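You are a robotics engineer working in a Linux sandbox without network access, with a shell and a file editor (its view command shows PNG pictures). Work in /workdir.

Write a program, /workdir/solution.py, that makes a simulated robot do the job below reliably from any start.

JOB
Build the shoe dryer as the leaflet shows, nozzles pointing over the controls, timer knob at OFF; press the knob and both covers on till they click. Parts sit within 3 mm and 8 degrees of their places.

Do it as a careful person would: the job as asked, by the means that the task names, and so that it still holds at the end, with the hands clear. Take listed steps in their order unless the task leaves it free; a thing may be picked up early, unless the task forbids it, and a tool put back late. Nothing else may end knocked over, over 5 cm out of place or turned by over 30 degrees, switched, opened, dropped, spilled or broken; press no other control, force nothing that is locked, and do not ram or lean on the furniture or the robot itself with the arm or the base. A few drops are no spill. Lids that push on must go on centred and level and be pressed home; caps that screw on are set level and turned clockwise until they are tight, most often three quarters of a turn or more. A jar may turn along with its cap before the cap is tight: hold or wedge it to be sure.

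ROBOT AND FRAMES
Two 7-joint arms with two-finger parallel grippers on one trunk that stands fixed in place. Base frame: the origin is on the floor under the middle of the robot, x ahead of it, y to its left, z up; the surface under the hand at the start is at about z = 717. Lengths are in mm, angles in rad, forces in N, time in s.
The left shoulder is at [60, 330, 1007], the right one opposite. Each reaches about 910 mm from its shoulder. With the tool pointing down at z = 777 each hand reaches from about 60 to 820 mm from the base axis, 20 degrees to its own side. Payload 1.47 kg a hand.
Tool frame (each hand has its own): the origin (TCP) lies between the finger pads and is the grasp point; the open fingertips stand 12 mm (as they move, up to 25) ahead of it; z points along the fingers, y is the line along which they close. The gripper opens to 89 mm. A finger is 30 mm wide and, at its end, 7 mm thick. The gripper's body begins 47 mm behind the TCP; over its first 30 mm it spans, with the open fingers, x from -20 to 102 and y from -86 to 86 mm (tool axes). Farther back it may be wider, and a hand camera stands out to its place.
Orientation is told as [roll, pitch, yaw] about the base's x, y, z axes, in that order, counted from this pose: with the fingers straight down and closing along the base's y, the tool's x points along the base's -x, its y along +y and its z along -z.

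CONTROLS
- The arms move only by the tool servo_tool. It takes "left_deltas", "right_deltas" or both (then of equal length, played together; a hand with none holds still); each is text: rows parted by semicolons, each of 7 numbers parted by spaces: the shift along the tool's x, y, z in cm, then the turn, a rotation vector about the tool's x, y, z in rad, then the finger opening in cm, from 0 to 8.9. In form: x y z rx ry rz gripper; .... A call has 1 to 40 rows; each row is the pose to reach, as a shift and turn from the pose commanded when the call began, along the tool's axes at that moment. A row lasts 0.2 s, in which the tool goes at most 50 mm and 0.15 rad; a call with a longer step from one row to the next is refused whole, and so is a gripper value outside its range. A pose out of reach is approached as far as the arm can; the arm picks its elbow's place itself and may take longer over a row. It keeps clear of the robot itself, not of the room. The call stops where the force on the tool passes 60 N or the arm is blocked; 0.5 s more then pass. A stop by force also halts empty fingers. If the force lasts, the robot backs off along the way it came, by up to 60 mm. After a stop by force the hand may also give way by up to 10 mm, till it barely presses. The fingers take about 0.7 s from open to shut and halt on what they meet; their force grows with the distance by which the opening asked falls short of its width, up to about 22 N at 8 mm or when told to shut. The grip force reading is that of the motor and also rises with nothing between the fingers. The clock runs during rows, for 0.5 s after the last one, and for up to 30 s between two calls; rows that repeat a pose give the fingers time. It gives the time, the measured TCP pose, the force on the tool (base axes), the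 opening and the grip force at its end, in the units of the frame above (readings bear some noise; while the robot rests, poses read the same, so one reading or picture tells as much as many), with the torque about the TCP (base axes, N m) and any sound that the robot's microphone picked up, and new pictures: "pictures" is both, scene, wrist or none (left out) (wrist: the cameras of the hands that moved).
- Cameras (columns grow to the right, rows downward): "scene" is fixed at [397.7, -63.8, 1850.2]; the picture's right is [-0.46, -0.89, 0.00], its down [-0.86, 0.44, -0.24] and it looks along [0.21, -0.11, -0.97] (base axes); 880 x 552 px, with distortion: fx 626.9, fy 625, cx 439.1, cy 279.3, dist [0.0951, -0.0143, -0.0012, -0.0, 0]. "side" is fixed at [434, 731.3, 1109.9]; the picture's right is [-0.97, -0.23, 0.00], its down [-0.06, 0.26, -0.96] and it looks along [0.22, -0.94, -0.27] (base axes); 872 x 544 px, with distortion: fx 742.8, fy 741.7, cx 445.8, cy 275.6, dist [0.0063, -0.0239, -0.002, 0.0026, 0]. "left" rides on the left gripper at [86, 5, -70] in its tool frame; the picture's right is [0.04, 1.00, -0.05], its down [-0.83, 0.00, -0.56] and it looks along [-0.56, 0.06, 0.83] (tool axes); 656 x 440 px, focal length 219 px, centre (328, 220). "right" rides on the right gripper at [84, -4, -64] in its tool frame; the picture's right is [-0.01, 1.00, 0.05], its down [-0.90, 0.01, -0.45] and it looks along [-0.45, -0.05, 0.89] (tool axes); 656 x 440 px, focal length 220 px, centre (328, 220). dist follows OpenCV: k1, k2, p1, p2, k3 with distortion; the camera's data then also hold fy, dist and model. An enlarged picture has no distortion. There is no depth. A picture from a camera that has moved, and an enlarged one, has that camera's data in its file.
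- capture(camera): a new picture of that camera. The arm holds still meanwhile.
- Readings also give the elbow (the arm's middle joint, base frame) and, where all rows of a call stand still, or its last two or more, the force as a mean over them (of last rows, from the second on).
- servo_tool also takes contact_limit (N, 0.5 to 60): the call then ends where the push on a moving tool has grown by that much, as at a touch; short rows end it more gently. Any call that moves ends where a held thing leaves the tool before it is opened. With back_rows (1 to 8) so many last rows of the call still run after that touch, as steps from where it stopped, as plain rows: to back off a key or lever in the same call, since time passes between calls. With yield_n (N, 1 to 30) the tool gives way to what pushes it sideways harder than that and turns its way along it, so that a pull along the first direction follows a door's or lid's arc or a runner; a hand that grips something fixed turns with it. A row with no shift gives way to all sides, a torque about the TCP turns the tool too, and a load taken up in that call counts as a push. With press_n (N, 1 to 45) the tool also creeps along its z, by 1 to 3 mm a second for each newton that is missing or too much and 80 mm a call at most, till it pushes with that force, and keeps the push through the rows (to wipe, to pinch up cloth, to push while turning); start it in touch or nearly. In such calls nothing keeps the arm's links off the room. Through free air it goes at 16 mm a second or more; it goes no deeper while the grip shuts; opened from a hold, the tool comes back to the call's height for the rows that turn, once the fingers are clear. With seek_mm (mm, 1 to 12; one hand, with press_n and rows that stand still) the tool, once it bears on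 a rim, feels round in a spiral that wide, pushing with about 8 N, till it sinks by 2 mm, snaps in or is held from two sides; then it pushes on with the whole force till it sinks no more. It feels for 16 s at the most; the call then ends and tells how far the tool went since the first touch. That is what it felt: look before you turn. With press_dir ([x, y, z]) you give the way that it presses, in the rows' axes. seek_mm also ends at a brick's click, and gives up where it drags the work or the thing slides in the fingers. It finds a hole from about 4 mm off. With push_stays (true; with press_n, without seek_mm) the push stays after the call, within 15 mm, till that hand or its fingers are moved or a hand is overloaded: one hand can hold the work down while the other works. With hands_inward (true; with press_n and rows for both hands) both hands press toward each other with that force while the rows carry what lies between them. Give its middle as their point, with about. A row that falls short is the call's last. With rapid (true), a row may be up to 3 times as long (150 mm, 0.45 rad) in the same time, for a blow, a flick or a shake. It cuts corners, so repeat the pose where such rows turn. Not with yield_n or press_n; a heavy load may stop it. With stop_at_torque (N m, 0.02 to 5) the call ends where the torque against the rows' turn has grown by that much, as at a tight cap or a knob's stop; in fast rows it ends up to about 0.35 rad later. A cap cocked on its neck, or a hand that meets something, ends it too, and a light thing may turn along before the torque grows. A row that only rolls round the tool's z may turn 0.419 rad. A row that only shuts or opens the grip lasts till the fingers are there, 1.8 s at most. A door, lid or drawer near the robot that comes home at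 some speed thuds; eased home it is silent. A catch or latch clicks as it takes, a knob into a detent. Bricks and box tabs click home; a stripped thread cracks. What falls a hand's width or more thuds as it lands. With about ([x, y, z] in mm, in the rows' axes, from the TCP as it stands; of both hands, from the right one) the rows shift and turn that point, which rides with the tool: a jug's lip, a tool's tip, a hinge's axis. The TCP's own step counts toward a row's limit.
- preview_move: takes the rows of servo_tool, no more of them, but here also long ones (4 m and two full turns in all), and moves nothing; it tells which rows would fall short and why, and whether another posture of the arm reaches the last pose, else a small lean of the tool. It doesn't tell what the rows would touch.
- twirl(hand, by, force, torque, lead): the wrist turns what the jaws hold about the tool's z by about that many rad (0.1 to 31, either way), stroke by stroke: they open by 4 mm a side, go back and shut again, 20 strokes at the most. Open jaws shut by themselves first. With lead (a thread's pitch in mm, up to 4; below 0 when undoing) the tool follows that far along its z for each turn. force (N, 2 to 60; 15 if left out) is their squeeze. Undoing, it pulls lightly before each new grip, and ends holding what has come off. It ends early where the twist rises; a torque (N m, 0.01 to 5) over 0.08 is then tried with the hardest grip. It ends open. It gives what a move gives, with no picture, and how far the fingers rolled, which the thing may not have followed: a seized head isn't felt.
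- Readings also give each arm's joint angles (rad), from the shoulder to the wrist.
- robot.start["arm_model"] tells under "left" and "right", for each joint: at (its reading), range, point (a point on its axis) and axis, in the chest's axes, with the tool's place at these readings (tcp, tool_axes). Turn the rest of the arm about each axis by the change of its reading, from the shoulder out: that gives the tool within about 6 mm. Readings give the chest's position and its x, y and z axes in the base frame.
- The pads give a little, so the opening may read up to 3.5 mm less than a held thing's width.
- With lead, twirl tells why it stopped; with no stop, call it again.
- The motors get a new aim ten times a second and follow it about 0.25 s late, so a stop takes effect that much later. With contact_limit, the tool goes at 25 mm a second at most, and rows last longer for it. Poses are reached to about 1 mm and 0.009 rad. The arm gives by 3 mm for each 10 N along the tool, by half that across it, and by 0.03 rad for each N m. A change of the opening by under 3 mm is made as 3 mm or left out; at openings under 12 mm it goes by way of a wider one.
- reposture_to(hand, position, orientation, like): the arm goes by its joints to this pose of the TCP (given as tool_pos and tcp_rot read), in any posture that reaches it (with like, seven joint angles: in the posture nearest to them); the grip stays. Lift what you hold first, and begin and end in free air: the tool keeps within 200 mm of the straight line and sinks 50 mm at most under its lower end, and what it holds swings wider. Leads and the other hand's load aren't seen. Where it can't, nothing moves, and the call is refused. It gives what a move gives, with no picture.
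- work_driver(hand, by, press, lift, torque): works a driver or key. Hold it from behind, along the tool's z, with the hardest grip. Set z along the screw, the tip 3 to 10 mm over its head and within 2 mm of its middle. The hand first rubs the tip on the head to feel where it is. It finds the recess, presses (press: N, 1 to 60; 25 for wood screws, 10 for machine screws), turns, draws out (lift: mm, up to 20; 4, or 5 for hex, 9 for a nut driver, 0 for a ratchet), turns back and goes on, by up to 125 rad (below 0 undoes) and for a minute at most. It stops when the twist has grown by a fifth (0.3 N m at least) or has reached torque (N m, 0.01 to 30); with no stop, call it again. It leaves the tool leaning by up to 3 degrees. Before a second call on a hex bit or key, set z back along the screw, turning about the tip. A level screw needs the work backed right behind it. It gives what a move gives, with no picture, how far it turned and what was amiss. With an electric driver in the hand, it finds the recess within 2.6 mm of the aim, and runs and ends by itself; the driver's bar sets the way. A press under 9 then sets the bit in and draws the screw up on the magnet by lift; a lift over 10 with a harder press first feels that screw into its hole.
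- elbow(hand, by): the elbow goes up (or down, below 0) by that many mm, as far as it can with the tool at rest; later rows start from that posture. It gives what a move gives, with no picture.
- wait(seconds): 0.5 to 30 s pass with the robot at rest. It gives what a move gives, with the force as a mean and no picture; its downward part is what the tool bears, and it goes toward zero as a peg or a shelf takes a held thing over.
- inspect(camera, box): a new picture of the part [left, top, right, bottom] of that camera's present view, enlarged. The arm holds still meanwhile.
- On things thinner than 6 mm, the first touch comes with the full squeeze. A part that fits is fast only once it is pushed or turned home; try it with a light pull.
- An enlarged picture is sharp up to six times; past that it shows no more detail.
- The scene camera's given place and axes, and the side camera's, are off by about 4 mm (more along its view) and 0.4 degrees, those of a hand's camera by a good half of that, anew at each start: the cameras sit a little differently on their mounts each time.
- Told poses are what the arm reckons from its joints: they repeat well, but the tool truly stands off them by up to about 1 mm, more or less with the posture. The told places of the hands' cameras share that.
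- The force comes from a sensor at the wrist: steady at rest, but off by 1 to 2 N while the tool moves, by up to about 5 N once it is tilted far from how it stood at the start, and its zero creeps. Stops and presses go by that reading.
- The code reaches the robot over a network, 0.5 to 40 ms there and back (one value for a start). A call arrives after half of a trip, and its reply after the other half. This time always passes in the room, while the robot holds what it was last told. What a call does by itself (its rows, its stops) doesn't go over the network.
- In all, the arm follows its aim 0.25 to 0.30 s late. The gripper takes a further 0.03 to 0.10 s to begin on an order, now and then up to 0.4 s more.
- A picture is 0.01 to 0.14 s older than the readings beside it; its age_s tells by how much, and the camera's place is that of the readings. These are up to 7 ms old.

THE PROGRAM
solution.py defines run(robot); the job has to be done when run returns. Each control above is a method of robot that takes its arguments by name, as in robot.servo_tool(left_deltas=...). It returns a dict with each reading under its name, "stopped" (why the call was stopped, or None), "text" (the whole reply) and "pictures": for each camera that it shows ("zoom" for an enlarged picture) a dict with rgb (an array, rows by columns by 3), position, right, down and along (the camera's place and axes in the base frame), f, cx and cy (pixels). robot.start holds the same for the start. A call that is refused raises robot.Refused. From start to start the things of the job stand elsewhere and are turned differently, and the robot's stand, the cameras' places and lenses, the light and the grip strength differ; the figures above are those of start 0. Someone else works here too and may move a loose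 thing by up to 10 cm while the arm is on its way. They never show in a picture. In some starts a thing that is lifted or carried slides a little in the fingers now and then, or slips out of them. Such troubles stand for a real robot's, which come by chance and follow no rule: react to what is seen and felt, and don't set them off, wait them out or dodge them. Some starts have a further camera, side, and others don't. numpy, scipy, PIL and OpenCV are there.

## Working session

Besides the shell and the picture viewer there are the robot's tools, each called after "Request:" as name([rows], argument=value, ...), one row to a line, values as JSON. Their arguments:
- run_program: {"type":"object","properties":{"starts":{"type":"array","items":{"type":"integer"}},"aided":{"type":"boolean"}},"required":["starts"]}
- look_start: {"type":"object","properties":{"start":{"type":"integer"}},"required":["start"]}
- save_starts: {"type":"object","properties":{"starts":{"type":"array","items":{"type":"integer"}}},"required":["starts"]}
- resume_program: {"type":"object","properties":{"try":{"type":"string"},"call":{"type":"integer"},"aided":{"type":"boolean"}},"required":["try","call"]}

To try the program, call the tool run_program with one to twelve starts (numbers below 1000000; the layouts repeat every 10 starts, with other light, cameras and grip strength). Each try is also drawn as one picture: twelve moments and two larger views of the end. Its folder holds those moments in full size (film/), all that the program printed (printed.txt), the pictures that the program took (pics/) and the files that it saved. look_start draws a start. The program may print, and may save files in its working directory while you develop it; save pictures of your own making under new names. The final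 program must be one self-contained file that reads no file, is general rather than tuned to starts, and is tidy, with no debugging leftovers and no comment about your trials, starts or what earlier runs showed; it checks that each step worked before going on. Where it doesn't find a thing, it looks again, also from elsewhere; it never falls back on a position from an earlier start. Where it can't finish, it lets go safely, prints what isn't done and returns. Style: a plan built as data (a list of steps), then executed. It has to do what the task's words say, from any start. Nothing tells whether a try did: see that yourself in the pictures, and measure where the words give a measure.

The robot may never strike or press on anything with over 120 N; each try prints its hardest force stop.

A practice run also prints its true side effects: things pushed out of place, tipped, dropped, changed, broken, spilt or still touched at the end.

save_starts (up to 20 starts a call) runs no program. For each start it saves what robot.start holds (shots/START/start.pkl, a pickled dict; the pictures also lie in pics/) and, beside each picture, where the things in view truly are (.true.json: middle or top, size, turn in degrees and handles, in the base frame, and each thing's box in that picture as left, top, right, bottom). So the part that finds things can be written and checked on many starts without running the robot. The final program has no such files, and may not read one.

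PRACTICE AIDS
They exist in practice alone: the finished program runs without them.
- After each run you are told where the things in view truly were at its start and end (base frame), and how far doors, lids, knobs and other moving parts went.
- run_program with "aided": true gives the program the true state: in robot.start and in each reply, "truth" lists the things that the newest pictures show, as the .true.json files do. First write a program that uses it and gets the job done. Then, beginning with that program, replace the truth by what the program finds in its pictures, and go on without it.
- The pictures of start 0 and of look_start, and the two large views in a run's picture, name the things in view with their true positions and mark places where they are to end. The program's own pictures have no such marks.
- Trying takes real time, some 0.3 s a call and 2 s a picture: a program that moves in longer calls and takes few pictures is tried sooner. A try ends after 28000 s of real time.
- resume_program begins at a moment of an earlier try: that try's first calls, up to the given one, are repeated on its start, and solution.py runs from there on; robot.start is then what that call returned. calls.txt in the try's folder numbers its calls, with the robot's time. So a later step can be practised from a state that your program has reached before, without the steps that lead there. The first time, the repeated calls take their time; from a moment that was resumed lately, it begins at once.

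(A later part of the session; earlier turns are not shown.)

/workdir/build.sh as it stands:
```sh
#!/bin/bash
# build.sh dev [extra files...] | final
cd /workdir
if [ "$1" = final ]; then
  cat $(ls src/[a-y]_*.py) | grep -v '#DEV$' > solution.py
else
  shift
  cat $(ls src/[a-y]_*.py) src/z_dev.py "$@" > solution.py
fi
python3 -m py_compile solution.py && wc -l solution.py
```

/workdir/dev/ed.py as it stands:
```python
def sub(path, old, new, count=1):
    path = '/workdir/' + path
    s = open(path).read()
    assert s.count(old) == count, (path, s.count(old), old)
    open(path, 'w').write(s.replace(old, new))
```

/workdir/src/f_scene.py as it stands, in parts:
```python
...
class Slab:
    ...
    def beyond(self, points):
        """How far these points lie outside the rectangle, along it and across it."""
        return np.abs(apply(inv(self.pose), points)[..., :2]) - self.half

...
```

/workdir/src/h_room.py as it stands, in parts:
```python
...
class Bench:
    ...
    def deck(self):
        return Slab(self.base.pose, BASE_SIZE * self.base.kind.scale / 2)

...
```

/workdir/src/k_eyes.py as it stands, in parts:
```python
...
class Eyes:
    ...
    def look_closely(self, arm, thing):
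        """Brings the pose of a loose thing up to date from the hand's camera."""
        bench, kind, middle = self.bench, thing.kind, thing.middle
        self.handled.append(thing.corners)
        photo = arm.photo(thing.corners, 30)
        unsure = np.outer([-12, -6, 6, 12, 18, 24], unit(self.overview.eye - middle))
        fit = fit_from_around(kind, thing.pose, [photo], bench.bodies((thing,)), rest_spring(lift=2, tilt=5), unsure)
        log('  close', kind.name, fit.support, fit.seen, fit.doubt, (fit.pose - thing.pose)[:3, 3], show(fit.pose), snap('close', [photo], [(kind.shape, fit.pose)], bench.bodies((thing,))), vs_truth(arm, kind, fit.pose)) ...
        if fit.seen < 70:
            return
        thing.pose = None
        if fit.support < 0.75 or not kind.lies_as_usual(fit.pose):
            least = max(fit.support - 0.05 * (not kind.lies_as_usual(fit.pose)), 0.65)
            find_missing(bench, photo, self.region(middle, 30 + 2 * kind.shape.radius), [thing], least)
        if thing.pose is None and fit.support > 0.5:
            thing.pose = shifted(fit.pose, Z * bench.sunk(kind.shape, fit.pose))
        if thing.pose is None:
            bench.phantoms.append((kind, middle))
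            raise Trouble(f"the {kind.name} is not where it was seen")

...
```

```bash
cd /workdir && sed -n 262,283p src/g_search.py; grep -h '  close ' runs/02[0-4]_*/log.txt | head -3; for r in runs/02[0-4]_*; do grep -H '  close ' $r/log.txt; done | python3 -c "
import sys,re
n=0
for l in sys.stdin:
    m=re.search(r'close ([a-z ]+) ([-\d.]+) ([\d.]+)',l)
    if not m: continue
    n+=1
    if float(m.group(2))<0.7: print(l[:210].rstrip())
print(n)
"
```

```text
    search = None
    kinds = list(dict.fromkeys(thing.kind for thing in things))
    for unusual, kind in itertools.product((False, True), kinds):
        missing = [thing for thing in things if thing.kind is kind and thing.pose is None]
        if not missing:
            continue
        search = search or Search(bench, photo, region)
        guesses = (T for T in search.guesses(kind, kind.rests[:None if unusual else len(kind.usual)])
                   if bench.has_room_for(kind, T))
        fits = [fit_at_rest(bench, kind, T, photo) for T in itertools.islice(guesses, 4 * len(missing) + 4)]
        if unusual:
            fits += [fit_at_rest(bench, kind, fit.pose, photo, fitter=fit_from_around) for fit in fits
                     if credit(bench, kind, fit, photo) > 0.4]
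        credits = [credit(bench, kind, fit, photo) for fit in fits]
        if unusual and kind.grips and max(credits, default=0) < 0.75:
            leaning = [fit_leaning(bench, kind, T, photo) for T in itertools.islice(search.tumbles(kind), 12)]
            fits, credits = fits + leaning, credits + [credit(bench, kind, fit, photo) - 0.08 for fit in leaning]
        enough = max(least, 0.7 if not unusual else 0.55 if kind.grips else 0.63)
        for belief, fit in sorted(zip(credits, fits), key=lambda pair: (0.45 - pair[0]) * np.sqrt(pair[1].seen)):
            if belief > 0.45 and bench.has_room_for(kind, fit.pose) and (unusual or not missing or belief < 0.75): log('     found', kind.name, unusual, len(missing), belief, fit.support, fit.seen, show(fit.pose))  #DEV
            if missing and belief > enough and bench.has_room_for(kind, fit.pose):
                missing.pop().pose, search = fit.pose, None
   5   close nozzle 0.94 262.66 0.39 [0.03 0.4  0.1 ] [873.1  -8.9 743.7] yaw 14.2 tilt 60.7 1 TRUE off [-1.2  0.3  2.3] yaw 14.0 tilt 60
  42   close nozzle 0.94 262.80 0.39 [ 1.14 -0.11 -0.04] [869.2 -10.4 743.5] yaw 15.4 tilt 60.8 5 TRUE off [-1.4 -0.   2.1] yaw 15.0 tilt 60
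  83   close nozzle 0.95 260.66 0.40 [ 3.05  1.47 -0.23] [872.2  -8.9 743.3] yaw 14.6 tilt 60.6 10 TRUE off [-0.9  0.3  2. ] yaw 15.0 tilt 60
runs/021_start20/log.txt: 485   close cedar cover 0.07 339.20 1.60 [ 0.43 -3.08 -0.33] [ 582.3 -584.4  726. ] yaw 3.7 tilt 0.2 38
runs/021_start20/log.txt: 660   close cedar cover 0.60 12.62 2.09 [ 2.11 -3.31 -0.08] [ 550.1 -536.   726.4] yaw 6.3 tilt 0.8 58
runs/021_start20/log.txt: 706   close cedar cover 0.50 27.61 1.84 [-1.16 -7.56  0.37] [ 547.2 -540.5  726.8] yaw -3.0 tilt 0.3 64
runs/021_start20/log.txt: 754   close cedar cover 0.46 11.98 7.64 [ 0.57 -4.9   0.01] [ 549.  -537.8  726.4] yaw 5.4 tilt 0.3 73
runs/021_start24/log.txt: 983   close short tube 0.66 277.13 0.98 [1.65 1.06 2.89] [ 710.4 -511.2  730.9] yaw -65.3 tilt 92.1 112 TRUE off [ 0.9 -0.1  2.5] yaw 89.0 tilt 90
runs/022_start100/log.txt:1219   close nozzle 0.50 240.73 0.84 [ 0.86 -3.67 -2.33] [ 626.7 -194.6  742. ] yaw -98.7 tilt 61.7 173
runs/022_start105/log.txt: 290   close fan wheel 0.33 304.39 1.20 [ 7.46 -2.79  0.98] [452.2 486.5 740.8] yaw 32.6 tilt 123.9 10
runs/022_start107/log.txt: 714   close timer knob 0.52 143.64 1.84 [-3.63 -4.35 -1.97] [ 618.4 -178.7  795.4] yaw 122.9 tilt 3.4 48
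runs/024_start111/log.txt: 510   close fan wheel 0.53 525.00 0.73 [ 5.87 -0.27  1.96] [715.9  85.6 782. ] yaw -3.2 tilt 2.1 30 TRUE off [-1.8  1.  29.8] yaw 59.0 tilt 0
runs/024_start111/log.txt: 582   close fan wheel 0.52 524.78 0.77 [  6.51  -0.59 -11.99] [716.   85.4 770.6] yaw -1.7 tilt 6.5 33 TRUE off [-3.3 -0.2 18.3] yaw 59.0 tilt 0
runs/024_start114/log.txt:1346   close long tube 0.50 310.91 1.11 [-6.    4.31 14.41] [ 977.  -202.6  742.8] yaw 8.7 tilt 89.7 131 TRUE off [ 155.  -185.9  -96.9] yaw -83.0 tilt 0
runs/024_start114/log.txt:1570   close long tube 0.59 398.29 0.97 [-10.62   0.11   6.04] [ 967.7 -203.5  747.3] yaw -132.4 tilt 92.8 147 TRUE off [ 148.7 -186.8  -96.2] yaw -82.0 tilt 0
runs/024_start114/log.txt:1839   close long tube 0.52 287.34 1.36 [ 1.52 -0.02 -9.4 ] [ 976.4 -204.   736. ] yaw 0.3 tilt 94.4 162 TRUE off [ 159.5 -187.4 -109.3] yaw -82.0 tilt 0
runs/024_start114/log.txt:2067   close long tube 0.64 322.26 1.16 [-8.52  3.17  7.02] [ 970.3 -201.6  743.9] yaw 4.3 tilt 90.0 177 TRUE off [ 148.2 -184.9  -96.1] yaw -83.0 tilt 0
runs/024_start114/log.txt:2215   close long tube 0.25 289.49 1.30 [-3.4   1.9   3.11] [495.4 280.3 734.6] yaw 8.0 tilt 91.1 179 TRUE off [-330.9  296.5 -106.7] yaw -83.0 tilt 0
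runs/024_start114/log.txt:2274   close long tube 0.27 358.37 1.34 [ 1.44 -1.23  4.08] [458.2 397.3 735.2] yaw -116.6 tilt 92.8 181 TRUE off [-290.8  355.9 -108.2] yaw -83.0 tilt 0
runs/024_start114/log.txt:2305   close long tube 0.57 332.15 0.83 [ 5.46  0.01 -3.97] [541.9 411.6 724.5] yaw 58.1 tilt 88.0 182 TRUE off [-206.9  369.  -113.1] yaw -83.0 tilt 0
runs/024_start114/log.txt:2351   close long tube 0.63 323.89 0.78 [ 4.7   2.13 -1.53] [549.8 411.9 727.2] yaw 94.5 tilt 89.7 185 TRUE off [-198.9  369.  -112.4] yaw -83.0 tilt 0
runs/024_start114/log.txt:2395   close long tube 0.44 419.76 1.02 [3.13 2.44 9.83] [554.5 413.8 738.9] yaw -70.3 tilt 89.7 187 TRUE off [-194.2  370.9 -100.7] yaw -83.0 tilt 0
runs/024_start114/log.txt:2720   close long tube 0.47 288.88 1.46 [-7.71  3.35 14.71] [ 975.2 -203.5  743.1] yaw -86.0 tilt 92.1 189 TRUE off [ 156.2 -186.7  -99.5] yaw -83.0 tilt 0
runs/024_start114/log.txt:2825   close long tube 0.42 335.75 0.83 [6.38 2.03 3.3 ] [475.2 402.4 734.8] yaw -96.7 tilt 92.4 191 TRUE off [-273.7  360.5 -108.1] yaw -83.0 tilt 0
runs/024_start114/log.txt:2854   close long tube 0.61 314.21 0.97 [ 5.55 -1.13 -3.52] [525.1 410.3 724.7] yaw 23.6 tilt 88.1 192 TRUE off [-223.7  367.7 -113.1] yaw -83.0 tilt 0
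runs/024_start114/log.txt:3322   close long tube 0.44 329.05 0.90 [ 5.77  2.74 -0.9 ] [474.9 402.9 728.7] yaw -79.9 tilt 89.7 196 TRUE off [-273.9  360.5 -110.9] yaw -83.0 tilt 0
runs/024_start114/log.txt:3351   close long tube 0.58 324.16 0.93 [ 4.72 -0.8  -3.16] [522.5 410.1 725.1] yaw 34.0 tilt 88.3 197 TRUE off [-226.3  367.5 -112.9] yaw -83.0 tilt 0
runs/024_start114/log.txt:3396   close long tube 0.45 412.27 0.97 [7.7  3.21 5.59] [530.6 410.6 735.7] yaw -3.0 tilt 86.5 199 TRUE off [-218.4  368.3 -100. ] yaw -83.0 tilt 0
runs/024_start118/log.txt: 545   close drip cup 0.60 338.31 0.46 [-1.78 -0.68 -3.34] [ 629.8 -106.9  719.9] yaw -37.6 tilt 12.2 58 TRUE off [-1.   0.3 -0.2] yaw -37.0 tilt 180
622
```

```bash
cd /workdir && python3 - <<'E'
exec(open('/workdir/dev/ed.py').read())
sub('src/k_eyes.py', """        if thing.pose is None and fit.support > 0.5:
""", """        if thing.pose is None and fit.support > (0.5 if bench.deck.beyond(middle).max() < 0 else 0.65):
""")
E
cp -r src bak/src_12; echo '{"try":"024_start118","call":1188}' > dev/cfg.json; ./build.sh dev; cat src/z_dev.py; ls runs/024_start118/ck | tr '\n' ' '
```

```text
2840 solution.py


import pickle, time, os, sys
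np.set_printoptions(precision=2, suppress=True, linewidth=220)
T0 = time.time()
LOGFILE = 'log.txt'
def log(*a):
    line = '%4d ' % (time.time() - T0) + ' '.join('%.2f' % v if isinstance(v, (float, np.floating)) else str(v) for v in a)
    if LOGFILE is None: print(line)
    else:
        with open(LOGFILE, 'a') as f: print(line, file=f)
def log_move(arm, batch, options, reply):
    E = inv(batch[-1]) @ arm.pose
    extra = [l for l in reply['text'].splitlines() if not l.startswith(('left_', 'right_', 'chest', 'time', 'stopped', 'left joints', 'right joints', 'truth'))]
    log('   #%s' % getattr(arm.robot, '_n', '?'), 't=%.0f' % reply['time'], arm.side[0], len(batch), {k: (np.round(v, 2).tolist()) for k, v in options.items()} or '', 'at', arm.pose[:3, 3].round(1), 'err', (arm.pose[:3, 3] - batch[-1][:3, 3]).round(1), '%.3f' % gap(batch[-1], arm.pose)[1],
        'o', arm.opening, 'F', arm.force, 'elb %d' % length(arm.posture(arm.pose[None])['elbow'][0] - arm.elbow), reply['stopped'] or '', extra or '')
    p = cfg().get('drops')
    if p and arm.load and not options and not reply['stopped'] and sys._getframe(2).f_code.co_name == 'cruise':
        bench = sys._getframe(3).f_locals['bench']
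        over = bench.deck.beyond(arm.load.middle).max() < 10
        if np.random.default_rng().random() < p * len(batch) / 6 * (2 if over else 0.5) and arm.load.kind.name in cfg().get('kinds', [arm.load.kind.name]):
            log('TESTDROP', arm.load.kind.name, apply(inv(bench.base.pose), arm.load.middle).round())
            arm.load.pose, arm.load = None, None
            arm.set_opening(arm.opening + 8); arm.follow([arm.aim] * 2)
            raise Trouble('the part slipped out of the fingers (test)')
def pk(picture):
    p = dict(picture); p['rgb'] = cv2.imencode('.png', p['rgb'])[1]; return p
def show(T):
    return '%s yaw %.1f tilt %.1f' % (T[:3, 3].round(1), np.degrees(heading(T[:, 0])), np.degrees(np.arccos(np.clip(T[2, 2], -1, 1))))
def draw(ph, items, scale=1, others=()):
    im = cv2.resize(ph.rgb[..., ::-1], None, fx=scale, fy=scale, interpolation=cv2.INTER_AREA).copy()
    for shape, T in items:
        idx, tr = ph.lines_of(shape, T, others)
        for q, t in zip((ph.project(apply(T, shape.points[idx])) + 0.5) * scale - 0.5, tr):
            cv2.circle(im, tuple(np.round(q * 16).astype(int)), 12, (0, 255, 0) if t > 0.5 else (0, 255, 255), -1, cv2.LINE_AA, 4)
    return im
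NSNAP = [0]
def snap(name, photos, items, others=()):
    if LOGFILE is None: return
    os.makedirs('ov', exist_ok=True)
    for ph in photos:
        NSNAP[0] += 1
        cv2.imwrite('ov/%03d_%s.jpg' % (NSNAP[0], name.replace(' ', '_')), draw(ph, items, 1, others))
    return NSNAP[0]

import gzip, json
def cfg():
    try: return json.load(open('/workdir/dev/cfg.json'))
    except Exception: return {}
class Counting:
    def __init__(s, r): s._r, s._n, s.start, s.Refused, s.truth = r, 0, r.start, r.Refused, None
    def __getattr__(s, name):
        f = getattr(s._r, name)
        def call(**k):
            s._n += 1; reply = f(**k)
            if reply.get('truth') is not None: s.truth = reply['truth']
            return reply
        return call
class Pk(pickle.Pickler):
    def persistent_id(s, o):
        if isinstance(o, Counting): return ('robot',)
        if isinstance(o, Kind): return ('kind', o.name, float(o.scale))
        if isinstance(o, type) and globals().get(o.__name__) is o and o.__module__ == Pk.__module__: return ('class', o.__name__)
        if isinstance(o, dict) and o and all(isinstance(k, int) for k in o) and all(isinstance(v, np.ndarray) and v.ndim == 3 for v in o.values()): return ('empty',)
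        if isinstance(o, np.ndarray) and o.dtype == np.uint8 and o.ndim == 3: return ('png', cv2.imencode('.png', o)[1].tobytes())
def keep(name, *what):
    if LOGFILE is None: return
    os.makedirs('ck', exist_ok=True)
    with open('ck/%s.pkl' % name, 'wb') as f: Pk(f).dump(what)
def fetch(path, robot=None):
    kinds = {}
    class U(pickle.Unpickler):
        def persistent_load(s, p):
            if p[0] == 'robot': return robot
            if p[0] == 'class': return globals()[p[1]]
            if p[0] == 'empty': return {}
            if p[0] == 'png': return cv2.imdecode(np.frombuffer(p[1], np.uint8), 1)
            if not kinds: kinds.update(make_kinds(p[2]))
            return kinds[p[1]]
    r = U(open(path, 'rb')).load()
    if isinstance(r[0], Worker): r[0].__dict__.setdefault('trying', []); r[0].bench.__dict__.setdefault('mishaps', []); r[0].eyes.__dict__.setdefault('sought', [])
    return r
def checkpoint(worker, turn):
    n = worker.eyes.robot._n
    log('==== turn', turn, 'call', n, 'done', sum(s.done for s in worker.steps), 'missing', [t.kind.name for t in worker.bench.things if t.pose is None])
    keep('%04d' % n, worker)
    c = cfg()
    if turn >= c.get('turns', 999) or os.path.exists('/workdir/dev/STOP'): raise SystemExit('dev stop')
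def resumed(robot):
    if robot.start['time'] < 5: return False
    c = cfg(); robot._n = c['call']
    worker, = fetch('/workdir/runs/%s/ck/%04d.pkl' % (c['try'], c['call']), robot)
    for s, new in zip(worker.steps, leaflet_steps()): s.place, s.depth = new.place, new.depth
    worker.__dict__.setdefault("stumped", True)
    for arm in worker.bench.arms: arm.clicked = False; arm.note(robot.start)
    try: (globals().get('experiment') or execute)(worker, worker.steps)
    except (Trouble, SystemExit) as t: print('end', t)
    print([s.part for s in worker.steps if not s.done])
    return True
def tell_move(m):
    ln = lambda S: np.degrees(np.arccos(-(S.pose @ m.grasp)[2, 2].clip(-1, 1)))
    log('MOVE', m.thing.kind.name, m.arm.side, 'cost', m.cost, 'lean %d>%d' % (ln(m.source), ln(m.target)), 'w', m.width, 'open', np.round(m.openings), 'tips', apply(m.grasp, Z * fingertips(m.width)).round(1), 'from', show(m.source.pose), 'to', 'seat' if m.target.step else 'holder' if m.target.host else 'board', show(m.target.pose), 'short', m.target.short)
TRUE_NAME = {'nozzle': 'toe nozzle', 'long tube': 'long air tube', 'short tube': 'short air tube'}
def vs_truth(arm, kind, T):
    truth = getattr(arm.robot, 'truth', None) or []
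    if isinstance(truth, dict): truth = truth.get('things') or [t for v in truth.values() for t in (v['things'] if isinstance(v, dict) else v)]
    mid = apply(T, kind.shape.middle)
    same = [t for t in truth if t['name'] == TRUE_NAME.get(kind.name, kind.name) and 'centre' in t]
    if not same: return ''
    t = min(same, key=lambda t: length(mid - t['centre']))
    return 'TRUE off %s yaw %s tilt %s' % ((mid - t['centre']).round(1), t.get('yaw'), t.get('tilt'))
0100.pkl 0130.pkl 0168.pkl 0199.pkl 0243.pkl 0284.pkl 0330.pkl 0352.pkl 0403.pkl 0446.pkl 0492.pkl 0538.pkl 0588.pkl 0624.pkl 0659.pkl 0688.pkl 0721.pkl 0756.pkl 0784.pkl 0844.pkl 0881.pkl 0914.pkl 0943.pkl 0983.pkl 0993.pkl 1014.pkl 1034.pkl 1044.pkl 1075.pkl 1108.pkl 1135.pkl 1147.pkl 1158.pkl 1168.pkl 1178.pkl 1188.pkl survey.pkl 
```

Request:
resume_program(try="024_start118", call=1188, aided=true)

```text
start 118: the program ran to its end; ended at 1796 s after 121 calls; force stops 0; side effects: none; picture: runs/025_start118/film.png
truly, at the start (base frame, mm): fan wheel middle [580.0, 292.0, 732.0], turned -106.0 degrees; air filter middle [645.0, -35.0, 727.0], turned 175.0 degrees; cedar block middle [604.0, -292.0, 731.0], turned -124.0 degrees; drip cup middle [666.0, 374.0, 724.0], turned 147.0 degrees; long air tube middle [756.0, 188.0, 785.0], turned 93.0 degrees; toe nozzle middle [715.0, 274.0, 736.0], turned 58.0 degrees; drip cup middle [530.0, 150.0, 723.0], turned 98.0 degrees; long air tube middle [673.0, 183.0, 785.0], turned 93.0 degrees; toe nozzle middle [667.0, 281.0, 756.0], turned -177.0 degrees; drip cup middle [566.0, -193.0, 726.0], turned -7.0 degrees; short air tube middle [871.0, -388.0, 757.0], turned 43.0 degrees; toe nozzle middle [760.0, -270.0, 734.0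], turned 12.0 degrees; drip cup middle [585.0, -382.0, 726.0], turned 26.0 degrees; short air tube middle [861.0, -271.0, 757.0], turned -159.0 degrees; toe nozzle middle [697.0, -397.0, 724.0], turned 29.0 degrees; intake cover middle [539.0, -25.0, 725.0], turned -164.0 degrees
truly, at the end (base frame, mm): fan wheel middle [743.0, -22.0, 747.0], turned 131.0 degrees; air filter middle [743.0, -22.0, 769.0], turned 145.0 degrees; drip cup middle [807.0, 84.0, 770.0], turned 93.0 degrees; long air tube middle [807.0, 85.0, 832.0], turned 93.0 degrees; toe nozzle middle [788.0, 84.0, 919.0], turned -87.0 degrees; drip cup middle [810.0, 16.0, 770.0], turned 94.0 degrees; long air tube middle [810.0, 16.0, 832.0], turned 93.0 degrees; toe nozzle middle [796.0, -54.0, 863.0], turned -87.0 degrees; drip cup middle [818.0, -121.0, 771.0], turned 94.0 degrees; short air tube middle [814.0, -52.0, 804.0], turned 93.0 degrees; toe nozzle middle [792.0, 16.0, 919.0], turned -87.0 degrees; drip cup middle [814.0, -53.0, 771.0], turned 95.0 degrees; short air tube middle [818.0, -121.0, 804.0], turned -87.0 degrees; toe nozzle middle [799.0, -122.0, 863.0], turned -88.0 degrees; intake cover middle [743.0, -22.0, 773.0], turned -10.0 degrees; cedar cover middle [747.0, -105.0, 773.0], turned -87.0 degrees
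[]
```

```bash
cd /workdir && echo '{}' > dev/cfg.json && ./build.sh dev && df -h /workdir | tail -1 && du -sh runs
```

```text
2840 solution.py
/dev/vda        252G   11G   71G  14% /
9.2G	runs
```

Request:
run_program(starts=[201,203,204,206,208,209,212,217])

```text
start 201: the program ran to its end; ended at 1074 s after 936 calls; force stops 0; side effects: none; picture: runs/026_start201/film.png
truly, at the start (base frame, mm): fan wheel middle [535.0, 204.0, 750.0], turned 112.0 degrees; air filter middle [581.0, 22.0, 744.0], turned -86.0 degrees; cedar block middle [652.0, 138.0, 748.0], turned -78.0 degrees; drip cup middle [564.0, 93.0, 743.0], turned 126.0 degrees; long air tube middle [705.0, 297.0, 804.0], turned 88.0 degrees; toe nozzle middle [643.0, 453.0, 743.0], turned -2.0 degrees; drip cup middle [517.0, 415.0, 743.0], turned 21.0 degrees; long air tube middle [660.0, 271.0, 804.0], turned 107.0 degrees; toe nozzle middle [634.0, 394.0, 774.0], turned -175.0 degrees; drip cup middle [614.0, -232.0, 743.0], turned -69.0 degrees; short air tube middle [762.0, -255.0, 775.0], turned 145.0 degrees; toe nozzle middle [867.0, -220.0, 741.0], turned 72.0 degrees; drip cup middle [661.0, -350.0, 735.0], turned 27.0 degrees; short air tube middle [557.0, -42.0, 775.0], turned -94.0 degrees; toe nozzle middle [716.0, -195.0, 747.0], turned -154.0 degrees; intake cover middle [791.0, 345.0, 746.0], turned 10.0 degrees
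truly, at the end (base frame, mm): fan wheel middle [718.0, 85.0, 765.0], turned 160.0 degrees; air filter middle [719.0, 85.0, 787.0], turned -110.0 degrees; cedar block middle [726.0, 0.0, 784.0], turned -85.0 degrees; drip cup middle [793.0, 56.0, 789.0], turned 95.0 degrees; long air tube middle [781.0, 196.0, 852.0], turned 94.0 degrees; toe nozzle middle [768.0, 125.0, 940.0], turned -85.0 degrees; drip cup middle [787.0, 126.0, 789.0], turned -85.0 degrees; long air tube middle [787.0, 126.0, 852.0], turned 94.0 degrees; toe nozzle middle [774.0, 54.0, 883.0], turned -85.0 degrees; drip cup middle [781.0, 197.0, 789.0], turned -85.0 degrees; short air tube middle [799.0, -14.0, 824.0], turned 95.0 degrees; toe nozzle middle [762.0, 195.0, 940.0], turned -86.0 degrees; drip cup middle [799.0, -14.0, 789.0], turned 95.0 degrees; short air tube middle [793.0, 56.0, 824.0], turned -85.0 degrees; toe nozzle middle [780.0, -15.0, 883.0], turned -85.0 degrees; intake cover middle [719.0, 85.0, 791.0], turned 12.0 degrees
Trying anew: the nozzle is not home.
The shoe dryer is built.

start 203: the program ran to its end; ended at 1068 s after 904 calls; force stops 0; side effects: none; picture: runs/026_start203/film.png
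truly, at the start (base frame, mm): fan wheel middle [607.0, 10.0, 736.0], turned 101.0 degrees; air filter middle [544.0, -76.0, 730.0], turned 11.0 degrees; cedar block middle [780.0, -351.0, 734.0], turned -94.0 degrees; drip cup middle [583.0, 190.0, 729.0], turned -68.0 degrees; long air tube middle [769.0, 72.0, 791.0], turned 81.0 degrees; toe nozzle middle [865.0, 201.0, 731.0], turned 126.0 degrees; drip cup middle [527.0, 58.0, 726.0], turned -62.0 degrees; long air tube middle [682.0, 85.0, 791.0], turned 84.0 degrees; toe nozzle middle [679.0, 229.0, 731.0], turned -98.0 degrees; drip cup middle [546.0, -542.0, 726.0], turned -2.0 degrees; short air tube middle [703.0, -522.0, 762.0], turned 86.0 degrees; toe nozzle middle [728.0, -437.0, 731.0], turned -6.0 degrees; drip cup middle [489.0, -401.0, 729.0], turned -119.0 degrees; short air tube middle [607.0, -233.0, 762.0], turned 19.0 degrees; toe nozzle middle [613.0, -481.0, 731.0], turned 88.0 degrees; intake cover middle [620.0, -80.0, 732.0], turned 180.0 degrees
truly, at the end (base frame, mm): fan wheel middle [707.0, -140.0, 751.0], turned 78.0 degrees; air filter middle [707.0, -140.0, 774.0], turned -137.0 degrees; cedar block middle [694.0, -226.0, 771.0], turned -99.0 degrees; drip cup middle [785.0, -116.0, 776.0], turned -99.0 degrees; long air tube middle [796.0, -45.0, 840.0], turned 81.0 degrees; toe nozzle middle [778.0, -42.0, 930.0], turned -99.0 degrees; drip cup middle [763.0, -257.0, 776.0], turned 81.0 degrees; long air tube middle [785.0, -116.0, 840.0], turned 81.0 degrees; toe nozzle middle [744.0, -254.0, 872.0], turned -99.0 degrees; drip cup middle [774.0, -187.0, 776.0], turned 81.0 degrees; short air tube middle [763.0, -257.0, 811.0], turned 81.0 degrees; toe nozzle middle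 [766.0, -112.0, 930.0], turned -100.0 degrees; drip cup middle [797.0, -45.0, 776.0], turned 81.0 degrees; short air tube middle [774.0, -186.0, 811.0], turned 81.0 degrees; toe nozzle middle [755.0, -183.0, 872.0], turned -99.0 degrees; intake cover middle [707.0, -140.0, 778.0], turned 77.0 degrees
The shoe dryer is built.

start 204: the program ran to its end; ended at 1533 s after 1284 calls; force stops 0; side effects: none; picture: runs/026_start204/film.png
truly, at the start (base frame, mm): fan wheel middle [562.0, 174.0, 734.0], turned 4.0 degrees; air filter middle [552.0, -112.0, 725.0], turned 82.0 degrees; cedar block middle [835.0, -234.0, 732.0], turned 176.0 degrees; drip cup middle [584.0, 272.0, 727.0], turned -130.0 degrees; long air tube middle [748.0, 229.0, 790.0], turned 97.0 degrees; toe nozzle middle [748.0, 315.0, 734.0], turned -84.0 degrees; drip cup middle [538.0, 360.0, 727.0], turned -117.0 degrees; long air tube middle [660.0, 218.0, 790.0], turned -85.0 degrees; toe nozzle middle [643.0, 353.0, 738.0], turned -32.0 degrees; drip cup middle [636.0, -211.0, 727.0], turned 131.0 degrees; short air tube middle [753.0, -467.0, 724.0], turned -3.0 degrees; toe nozzle middle [875.0, -285.0, 729.0], turned 143.0 degrees; drip cup middle [649.0, -294.0, 727.0], turned 29.0 degrees; short air tube middle [711.0, -471.0, 727.0], turned 89.0 degrees; toe nozzle middle [740.0, -293.0, 734.0], turned 7.0 degrees; intake cover middle [656.0, -80.0, 730.0], turned -165.0 degrees
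truly, at the end (base frame, mm): fan wheel middle [749.0, 7.0, 750.0], turned -48.0 degrees; air filter middle [750.0, 6.0, 773.0], turned -168.0 degrees; cedar block middle [761.0, -81.0, 770.0], turned -82.0 degrees; drip cup middle [808.0, 124.0, 774.0], turned -82.0 degrees; long air tube middle [808.0, 124.0, 840.0], turned 97.0 degrees; toe nozzle middle [798.0, 49.0, 931.0], turned -83.0 degrees; drip cup middle [818.0, 52.0, 775.0], turned -83.0 degrees; long air tube middle [818.0, 52.0, 840.0], turned -83.0 degrees; toe nozzle middle [808.0, -23.0, 872.0], turned -83.0 degrees; drip cup middle [837.0, -92.0, 775.0], turned -83.0 degrees; short air tube middle [827.0, -20.0, 810.0], turned -83.0 degrees; toe nozzle middle [789.0, 121.0, 931.0], turned -83.0 degrees; drip cup middle [827.0, -20.0, 775.0], turned -83.0 degrees; short air tube middle [837.0, -92.0, 810.0], turned 97.0 degrees; toe nozzle middle [817.0, -95.0, 872.0], turned -83.0 degrees; intake cover middle [749.0, 7.0, 777.0], turned -126.0 degrees
Trying anew: the part slipped out of the fingers.
Trying anew: the part slipped out of the fingers.
Trying anew: the part slipped out of the fingers.
Trying anew: the nozzle is not home.
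The shoe dryer is built.

start 206: the program ran to its end; ended at 1136 s after 969 calls; force stops 0; side effects: none; picture: runs/026_start206/film.png
truly, at the start (base frame, mm): fan wheel middle [516.0, 123.0, 735.0], turned 151.0 degrees; air filter middle [538.0, -145.0, 730.0], turned 77.0 degrees; cedar block middle [562.0, 41.0, 737.0], turned -122.0 degrees; drip cup middle [632.0, 41.0, 732.0], turned 94.0 degrees; long air tube middle [732.0, 179.0, 791.0], turned 83.0 degrees; toe nozzle middle [726.0, 326.0, 741.0], turned 22.0 degrees; drip cup middle [795.0, 327.0, 732.0], turned 51.0 degrees; long air tube middle [662.0, 200.0, 791.0], turned 94.0 degrees; toe nozzle middle [656.0, 298.0, 762.0], turned -176.0 degrees; drip cup middle [578.0, -311.0, 732.0], turned -9.0 degrees; short air tube middle [753.0, -368.0, 764.0], turned 17.0 degrees; toe nozzle middle [814.0, -222.0, 734.0], turned -173.0 degrees; drip cup middle [681.0, -432.0, 724.0], turned -94.0 degrees; short air tube middle [597.0, -434.0, 755.0], turned 103.0 degrees; toe nozzle middle [723.0, -230.0, 740.0], turned 119.0 degrees; intake cover middle [511.0, 241.0, 731.0], turned 99.0 degrees
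truly, at the end (base frame, mm): fan wheel middle [732.0, -5.0, 754.0], turned 62.0 degrees; air filter middle [732.0, -4.0, 775.0], turned -144.0 degrees; cedar block middle [738.0, -87.0, 772.0], turned -86.0 degrees; drip cup middle [800.0, 34.0, 777.0], turned 94.0 degrees; long air tube middle [795.0, 103.0, 838.0], turned 94.0 degrees; toe nozzle middle [781.0, 33.0, 925.0], turned -86.0 degrees; drip cup middle [795.0, 103.0, 777.0], turned 94.0 degrees; long air tube middle [800.0, 34.0, 838.0], turned 94.0 degrees; toe nozzle middle [785.0, -35.0, 869.0], turned -87.0 degrees; drip cup middle [804.0, -34.0, 777.0], turned -86.0 degrees; short air tube middle [804.0, -34.0, 811.0], turned 93.0 degrees; toe nozzle middle [777.0, 102.0, 925.0], turned -86.0 degrees; drip cup middle [808.0, -102.0, 777.0], turned -86.0 degrees; short air tube middle [808.0, -103.0, 811.0], turned -86.0 degrees; toe nozzle middle [790.0, -104.0, 869.0], turned -86.0 degrees; intake cover middle [732.0, -5.0, 779.0], turned -21.0 degrees
The shoe dryer is built.

start 208: the program ran to its end; ended at 1128 s after 937 calls; force stops 0; side effects: none; picture: runs/026_start208/film.png
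truly, at the start (base frame, mm): fan wheel middle [580.0, 292.0, 732.0], turned -106.0 degrees; air filter middle [645.0, -35.0, 727.0], turned 175.0 degrees; cedar block middle [604.0, -292.0, 731.0], turned -124.0 degrees; drip cup middle [666.0, 374.0, 724.0], turned 147.0 degrees; long air tube middle [756.0, 188.0, 785.0], turned 93.0 degrees; toe nozzle middle [716.0, 273.0, 736.0], turned 55.0 degrees; drip cup middle [530.0, 150.0, 723.0], turned 98.0 degrees; long air tube middle [673.0, 183.0, 785.0], turned 93.0 degrees; toe nozzle middle [667.0, 281.0, 756.0], turned -177.0 degrees; drip cup middle [566.0, -193.0, 726.0], turned -7.0 degrees; short air tube middle [871.0, -388.0, 757.0], turned 43.0 degrees; toe nozzle middle [759.0, -268.0, 734.0], turned 12.0 degrees; drip cup middle [585.0, -382.0, 726.0], turned 26.0 degrees; short air tube middle [861.0, -271.0, 757.0], turned -159.0 degrees; toe nozzle middle [704.0, -401.0, 724.0], turned 32.0 degrees; intake cover middle [538.0, -25.0, 725.0], turned -164.0 degrees
truly, at the end (base frame, mm): fan wheel middle [743.0, -22.0, 747.0], turned -177.0 degrees; air filter middle [743.0, -22.0, 769.0], turned -123.0 degrees; cedar block middle [748.0, -105.0, 766.0], turned -87.0 degrees; drip cup middle [807.0, 85.0, 770.0], turned 94.0 degrees; long air tube middle [807.0, 85.0, 832.0], turned 93.0 degrees; toe nozzle middle [800.0, -122.0, 863.0], turned -86.0 degrees; drip cup middle [819.0, -121.0, 771.0], turned 93.0 degrees; long air tube middle [811.0, 17.0, 832.0], turned 93.0 degrees; toe nozzle middle [796.0, -54.0, 863.0], turned -86.0 degrees; drip cup middle [815.0, -52.0, 771.0], turned -87.0 degrees; short air tube middle [814.0, -52.0, 804.0], turned 93.0 degrees; toe nozzle middle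 [792.0, 16.0, 919.0], turned -86.0 degrees; drip cup middle [810.0, 16.0, 770.0], turned 93.0 degrees; short air tube middle [818.0, -121.0, 804.0], turned -86.0 degrees; toe nozzle middle [788.0, 84.0, 919.0], turned -87.0 degrees; intake cover middle [743.0, -22.0, 773.0], turned 81.0 degrees
The shoe dryer is built.

start 209: the program ran to its end; ended at 1097 s after 949 calls; force stops 0; side effects: none; picture: runs/026_start209/film.png
truly, at the start (base frame, mm): fan wheel middle [594.0, 257.0, 732.0], turned -135.0 degrees; air filter middle [517.0, 156.0, 724.0], turned 139.0 degrees; cedar block middle [851.0, -63.0, 730.0], turned -159.0 degrees; drip cup middle [502.0, 330.0, 726.0], turned -106.0 degrees; long air tube middle [702.0, 373.0, 786.0], turned 101.0 degrees; toe nozzle middle [693.0, 441.0, 732.0], turned -163.0 degrees; drip cup middle [482.0, 503.0, 726.0], turned -138.0 degrees; long air tube middle [619.0, 356.0, 786.0], turned 101.0 degrees; toe nozzle middle [600.0, 454.0, 756.0], turned -169.0 degrees; drip cup middle [537.0, 4.0, 722.0], turned -132.0 degrees; short air tube middle [652.0, -41.0, 757.0], turned -17.0 degrees; toe nozzle middle [830.0, -186.0, 728.0], turned 101.0 degrees; drip cup middle [619.0, -297.0, 717.0], turned 27.0 degrees; short air tube middle [686.0, -226.0, 757.0], turned -166.0 degrees; toe nozzle middle [714.0, -112.0, 731.0], turned -70.0 degrees; intake cover middle [631.0, 76.0, 728.0], turned 32.0 degrees
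truly, at the end (base frame, mm): fan wheel middle [718.0, 160.0, 747.0], turned 124.0 degrees; air filter middle [718.0, 160.0, 769.0], turned -99.0 degrees; cedar block middle [735.0, 77.0, 766.0], turned -79.0 degrees; drip cup middle [781.0, 208.0, 771.0], turned 101.0 degrees; long air tube middle [781.0, 208.0, 834.0], turned 101.0 degrees; toe nozzle middle [790.0, 67.0, 865.0], turned -79.0 degrees; drip cup middle [795.0, 139.0, 771.0], turned 101.0 degrees; long air tube middle [767.0, 276.0, 834.0], turned 101.0 degrees; toe nozzle middle [776.0, 135.0, 865.0], turned -78.0 degrees; drip cup middle [808.0, 71.0, 771.0], turned 102.0 degrees; short air tube middle [795.0, 139.0, 805.0], turned 102.0 degrees; toe nozzle middle [749.0, 273.0, 921.0], turned -78.0 degrees; drip cup middle [767.0, 276.0, 771.0], turned 102.0 degrees; short air tube middle [808.0, 71.0, 805.0], turned -79.0 degrees; toe nozzle middle [762.0, 204.0, 921.0], turned -79.0 degrees; intake cover middle [718.0, 160.0, 773.0], turned 26.0 degrees
Trying anew: the fingers missed the timer knob.
The shoe dryer is built.

start 212: the program ran to its end; ended at 3547 s after 2676 calls; force stops 0; side effects: none; picture: runs/026_start212/film.png
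truly, at the start (base frame, mm): fan wheel middle [641.0, 69.0, 733.0], turned 104.0 degrees; air filter middle [680.0, -157.0, 728.0], turned -125.0 degrees; cedar block middle [571.0, -135.0, 728.0], turned -125.0 degrees; drip cup middle [660.0, -435.0, 727.0], turned 169.0 degrees; long air tube middle [724.0, 155.0, 785.0], turned 117.0 degrees; toe nozzle middle [758.0, 326.0, 728.0], turned 145.0 degrees; drip cup middle [559.0, 217.0, 727.0], turned -87.0 degrees; long air tube middle [665.0, 157.0, 785.0], turned 100.0 degrees; toe nozzle middle [619.0, 341.0, 725.0], turned -111.0 degrees; drip cup middle [591.0, -231.0, 724.0], turned -3.0 degrees; short air tube middle [902.0, -268.0, 758.0], turned -72.0 degrees; toe nozzle middle [919.0, -429.0, 725.0], turned 28.0 degrees; drip cup middle [638.0, -57.0, 727.0], turned -97.0 degrees; short air tube middle [787.0, -287.0, 758.0], turned 103.0 degrees; toe nozzle middle [717.0, -243.0, 729.0], turned 152.0 degrees; intake cover middle [548.0, 122.0, 729.0], turned -126.0 degrees
truly, at the end (base frame, mm): fan wheel middle [758.0, -40.0, 748.0], turned -19.0 degrees; air filter middle [759.0, -40.0, 769.0], turned -15.0 degrees; cedar block middle [773.0, -122.0, 766.0], turned 100.0 degrees; drip cup middle [833.0, -61.0, 771.0], turned -80.0 degrees; long air tube middle [809.0, 73.0, 833.0], turned 100.0 degrees; toe nozzle middle [605.0, 7.0, 736.0], turned 55.0 degrees; drip cup middle [809.0, 74.0, 771.0], turned 100.0 degrees; long air tube middle [821.0, 7.0, 832.0], turned 100.0 degrees; toe nozzle middle [815.0, -65.0, 863.0], turned -80.0 degrees; drip cup middle [821.0, 6.0, 771.0], turned 100.0 degrees; short air tube middle [845.0, -128.0, 805.0], turned -80.0 degrees; toe nozzle middle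 [803.0, 3.0, 918.0], turned -80.0 degrees; drip cup middle [845.0, -128.0, 771.0], turned -80.0 degrees; short air tube middle [833.0, -61.0, 805.0], turned 100.0 degrees; toe nozzle middle [827.0, -131.0, 863.0], turned -80.0 degrees; intake cover middle [758.0, -40.0, 773.0], turned -89.0 degrees
Trying anew: the fingers missed the air filter.
Trying anew: the part slipped out of the fingers.
Not fitted: nozzle.

start 217: the program ran to its end; ended at 1121 s after 954 calls; force stops 0; side effects: none; picture: runs/026_start217/film.png
truly, at the start (base frame, mm): fan wheel middle [556.0, -180.0, 749.0], turned 9.0 degrees; air filter middle [650.0, -198.0, 743.0], turned 136.0 degrees; cedar block middle [586.0, -551.0, 747.0], turned -57.0 degrees; drip cup middle [616.0, -55.0, 739.0], turned -25.0 degrees; long air tube middle [808.0, -197.0, 805.0], turned 58.0 degrees; toe nozzle middle [883.0, -46.0, 744.0], turned 14.0 degrees; drip cup middle [538.0, -293.0, 742.0], turned -49.0 degrees; long air tube middle [733.0, -149.0, 805.0], turned 58.0 degrees; toe nozzle middle [789.0, -60.0, 774.0], turned 148.0 degrees; drip cup middle [297.0, -625.0, 742.0], turned 141.0 degrees; short air tube middle [522.0, -509.0, 775.0], turned -74.0 degrees; toe nozzle middle [497.0, -717.0, 744.0], turned 47.0 degrees; drip cup middle [428.0, -393.0, 742.0], turned 59.0 degrees; short air tube middle [584.0, -380.0, 775.0], turned 56.0 degrees; toe nozzle middle [437.0, -615.0, 774.0], turned -32.0 degrees; intake cover middle [691.0, -10.0, 744.0], turned 21.0 degrees
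truly, at the end (base frame, mm): fan wheel middle [665.0, -371.0, 765.0], turned 177.0 degrees; air filter middle [665.0, -371.0, 787.0], turned -58.0 degrees; cedar block middle [618.0, -447.0, 785.0], turned 57.0 degrees; drip cup middle [709.0, -442.0, 789.0], turned 57.0 degrees; long air tube middle [788.0, -318.0, 855.0], turned 57.0 degrees; toe nozzle middle [771.0, -307.0, 948.0], turned -123.0 degrees; drip cup middle [748.0, -380.0, 789.0], turned 58.0 degrees; long air tube middle [748.0, -380.0, 855.0], turned 58.0 degrees; toe nozzle middle [653.0, -494.0, 888.0], turned -122.0 degrees; drip cup middle [787.0, -318.0, 789.0], turned -122.0 degrees; short air tube middle [670.0, -504.0, 826.0], turned 58.0 degrees; toe nozzle middle [732.0, -369.0, 948.0], turned -122.0 degrees; drip cup middle [669.0, -504.0, 789.0], turned 58.0 degrees; short air tube middle [709.0, -442.0, 826.0], turned 58.0 degrees; toe nozzle middle [693.0, -431.0, 888.0], turned -123.0 degrees; intake cover middle [665.0, -371.0, 792.0], turned 53.0 degrees
The shoe dryer is built.
```

```bash
cd /workdir; cat dev/lg.sh; bash dev/lg.sh 026_start212 2>/dev/null | cut -c1-230 | tail -120
```

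```text
#!/bin/bash
# lg.sh run_dir : a short account
grep -E "TROUBLE|FITTED|sought|leant|blocked" /workdir/runs/$1/log.txt | cut -c1-${2:-150} | sed -e 's/FITTED /+/' -e 's/ False$//' -e 's/^ *//' | tr '\n' ';'; echo; tail -n 3 /workdir/runs/$1/printed.txt | grep -v "Trying anew"
229 +cedar block;276 +fan wheel;294 TROUBLE the fingers missed the air filter;333 +air filter;394    #269 t=335 l 4 {'press_n': 39, 'press_dir': [-0.5, 0.03, 0.86]} at [748.6  40.6 810. ] err [ 5.1 -1.5 26.8] 0.005 o 0.00 F [-2.4 
Not fitted: nozzle.
```

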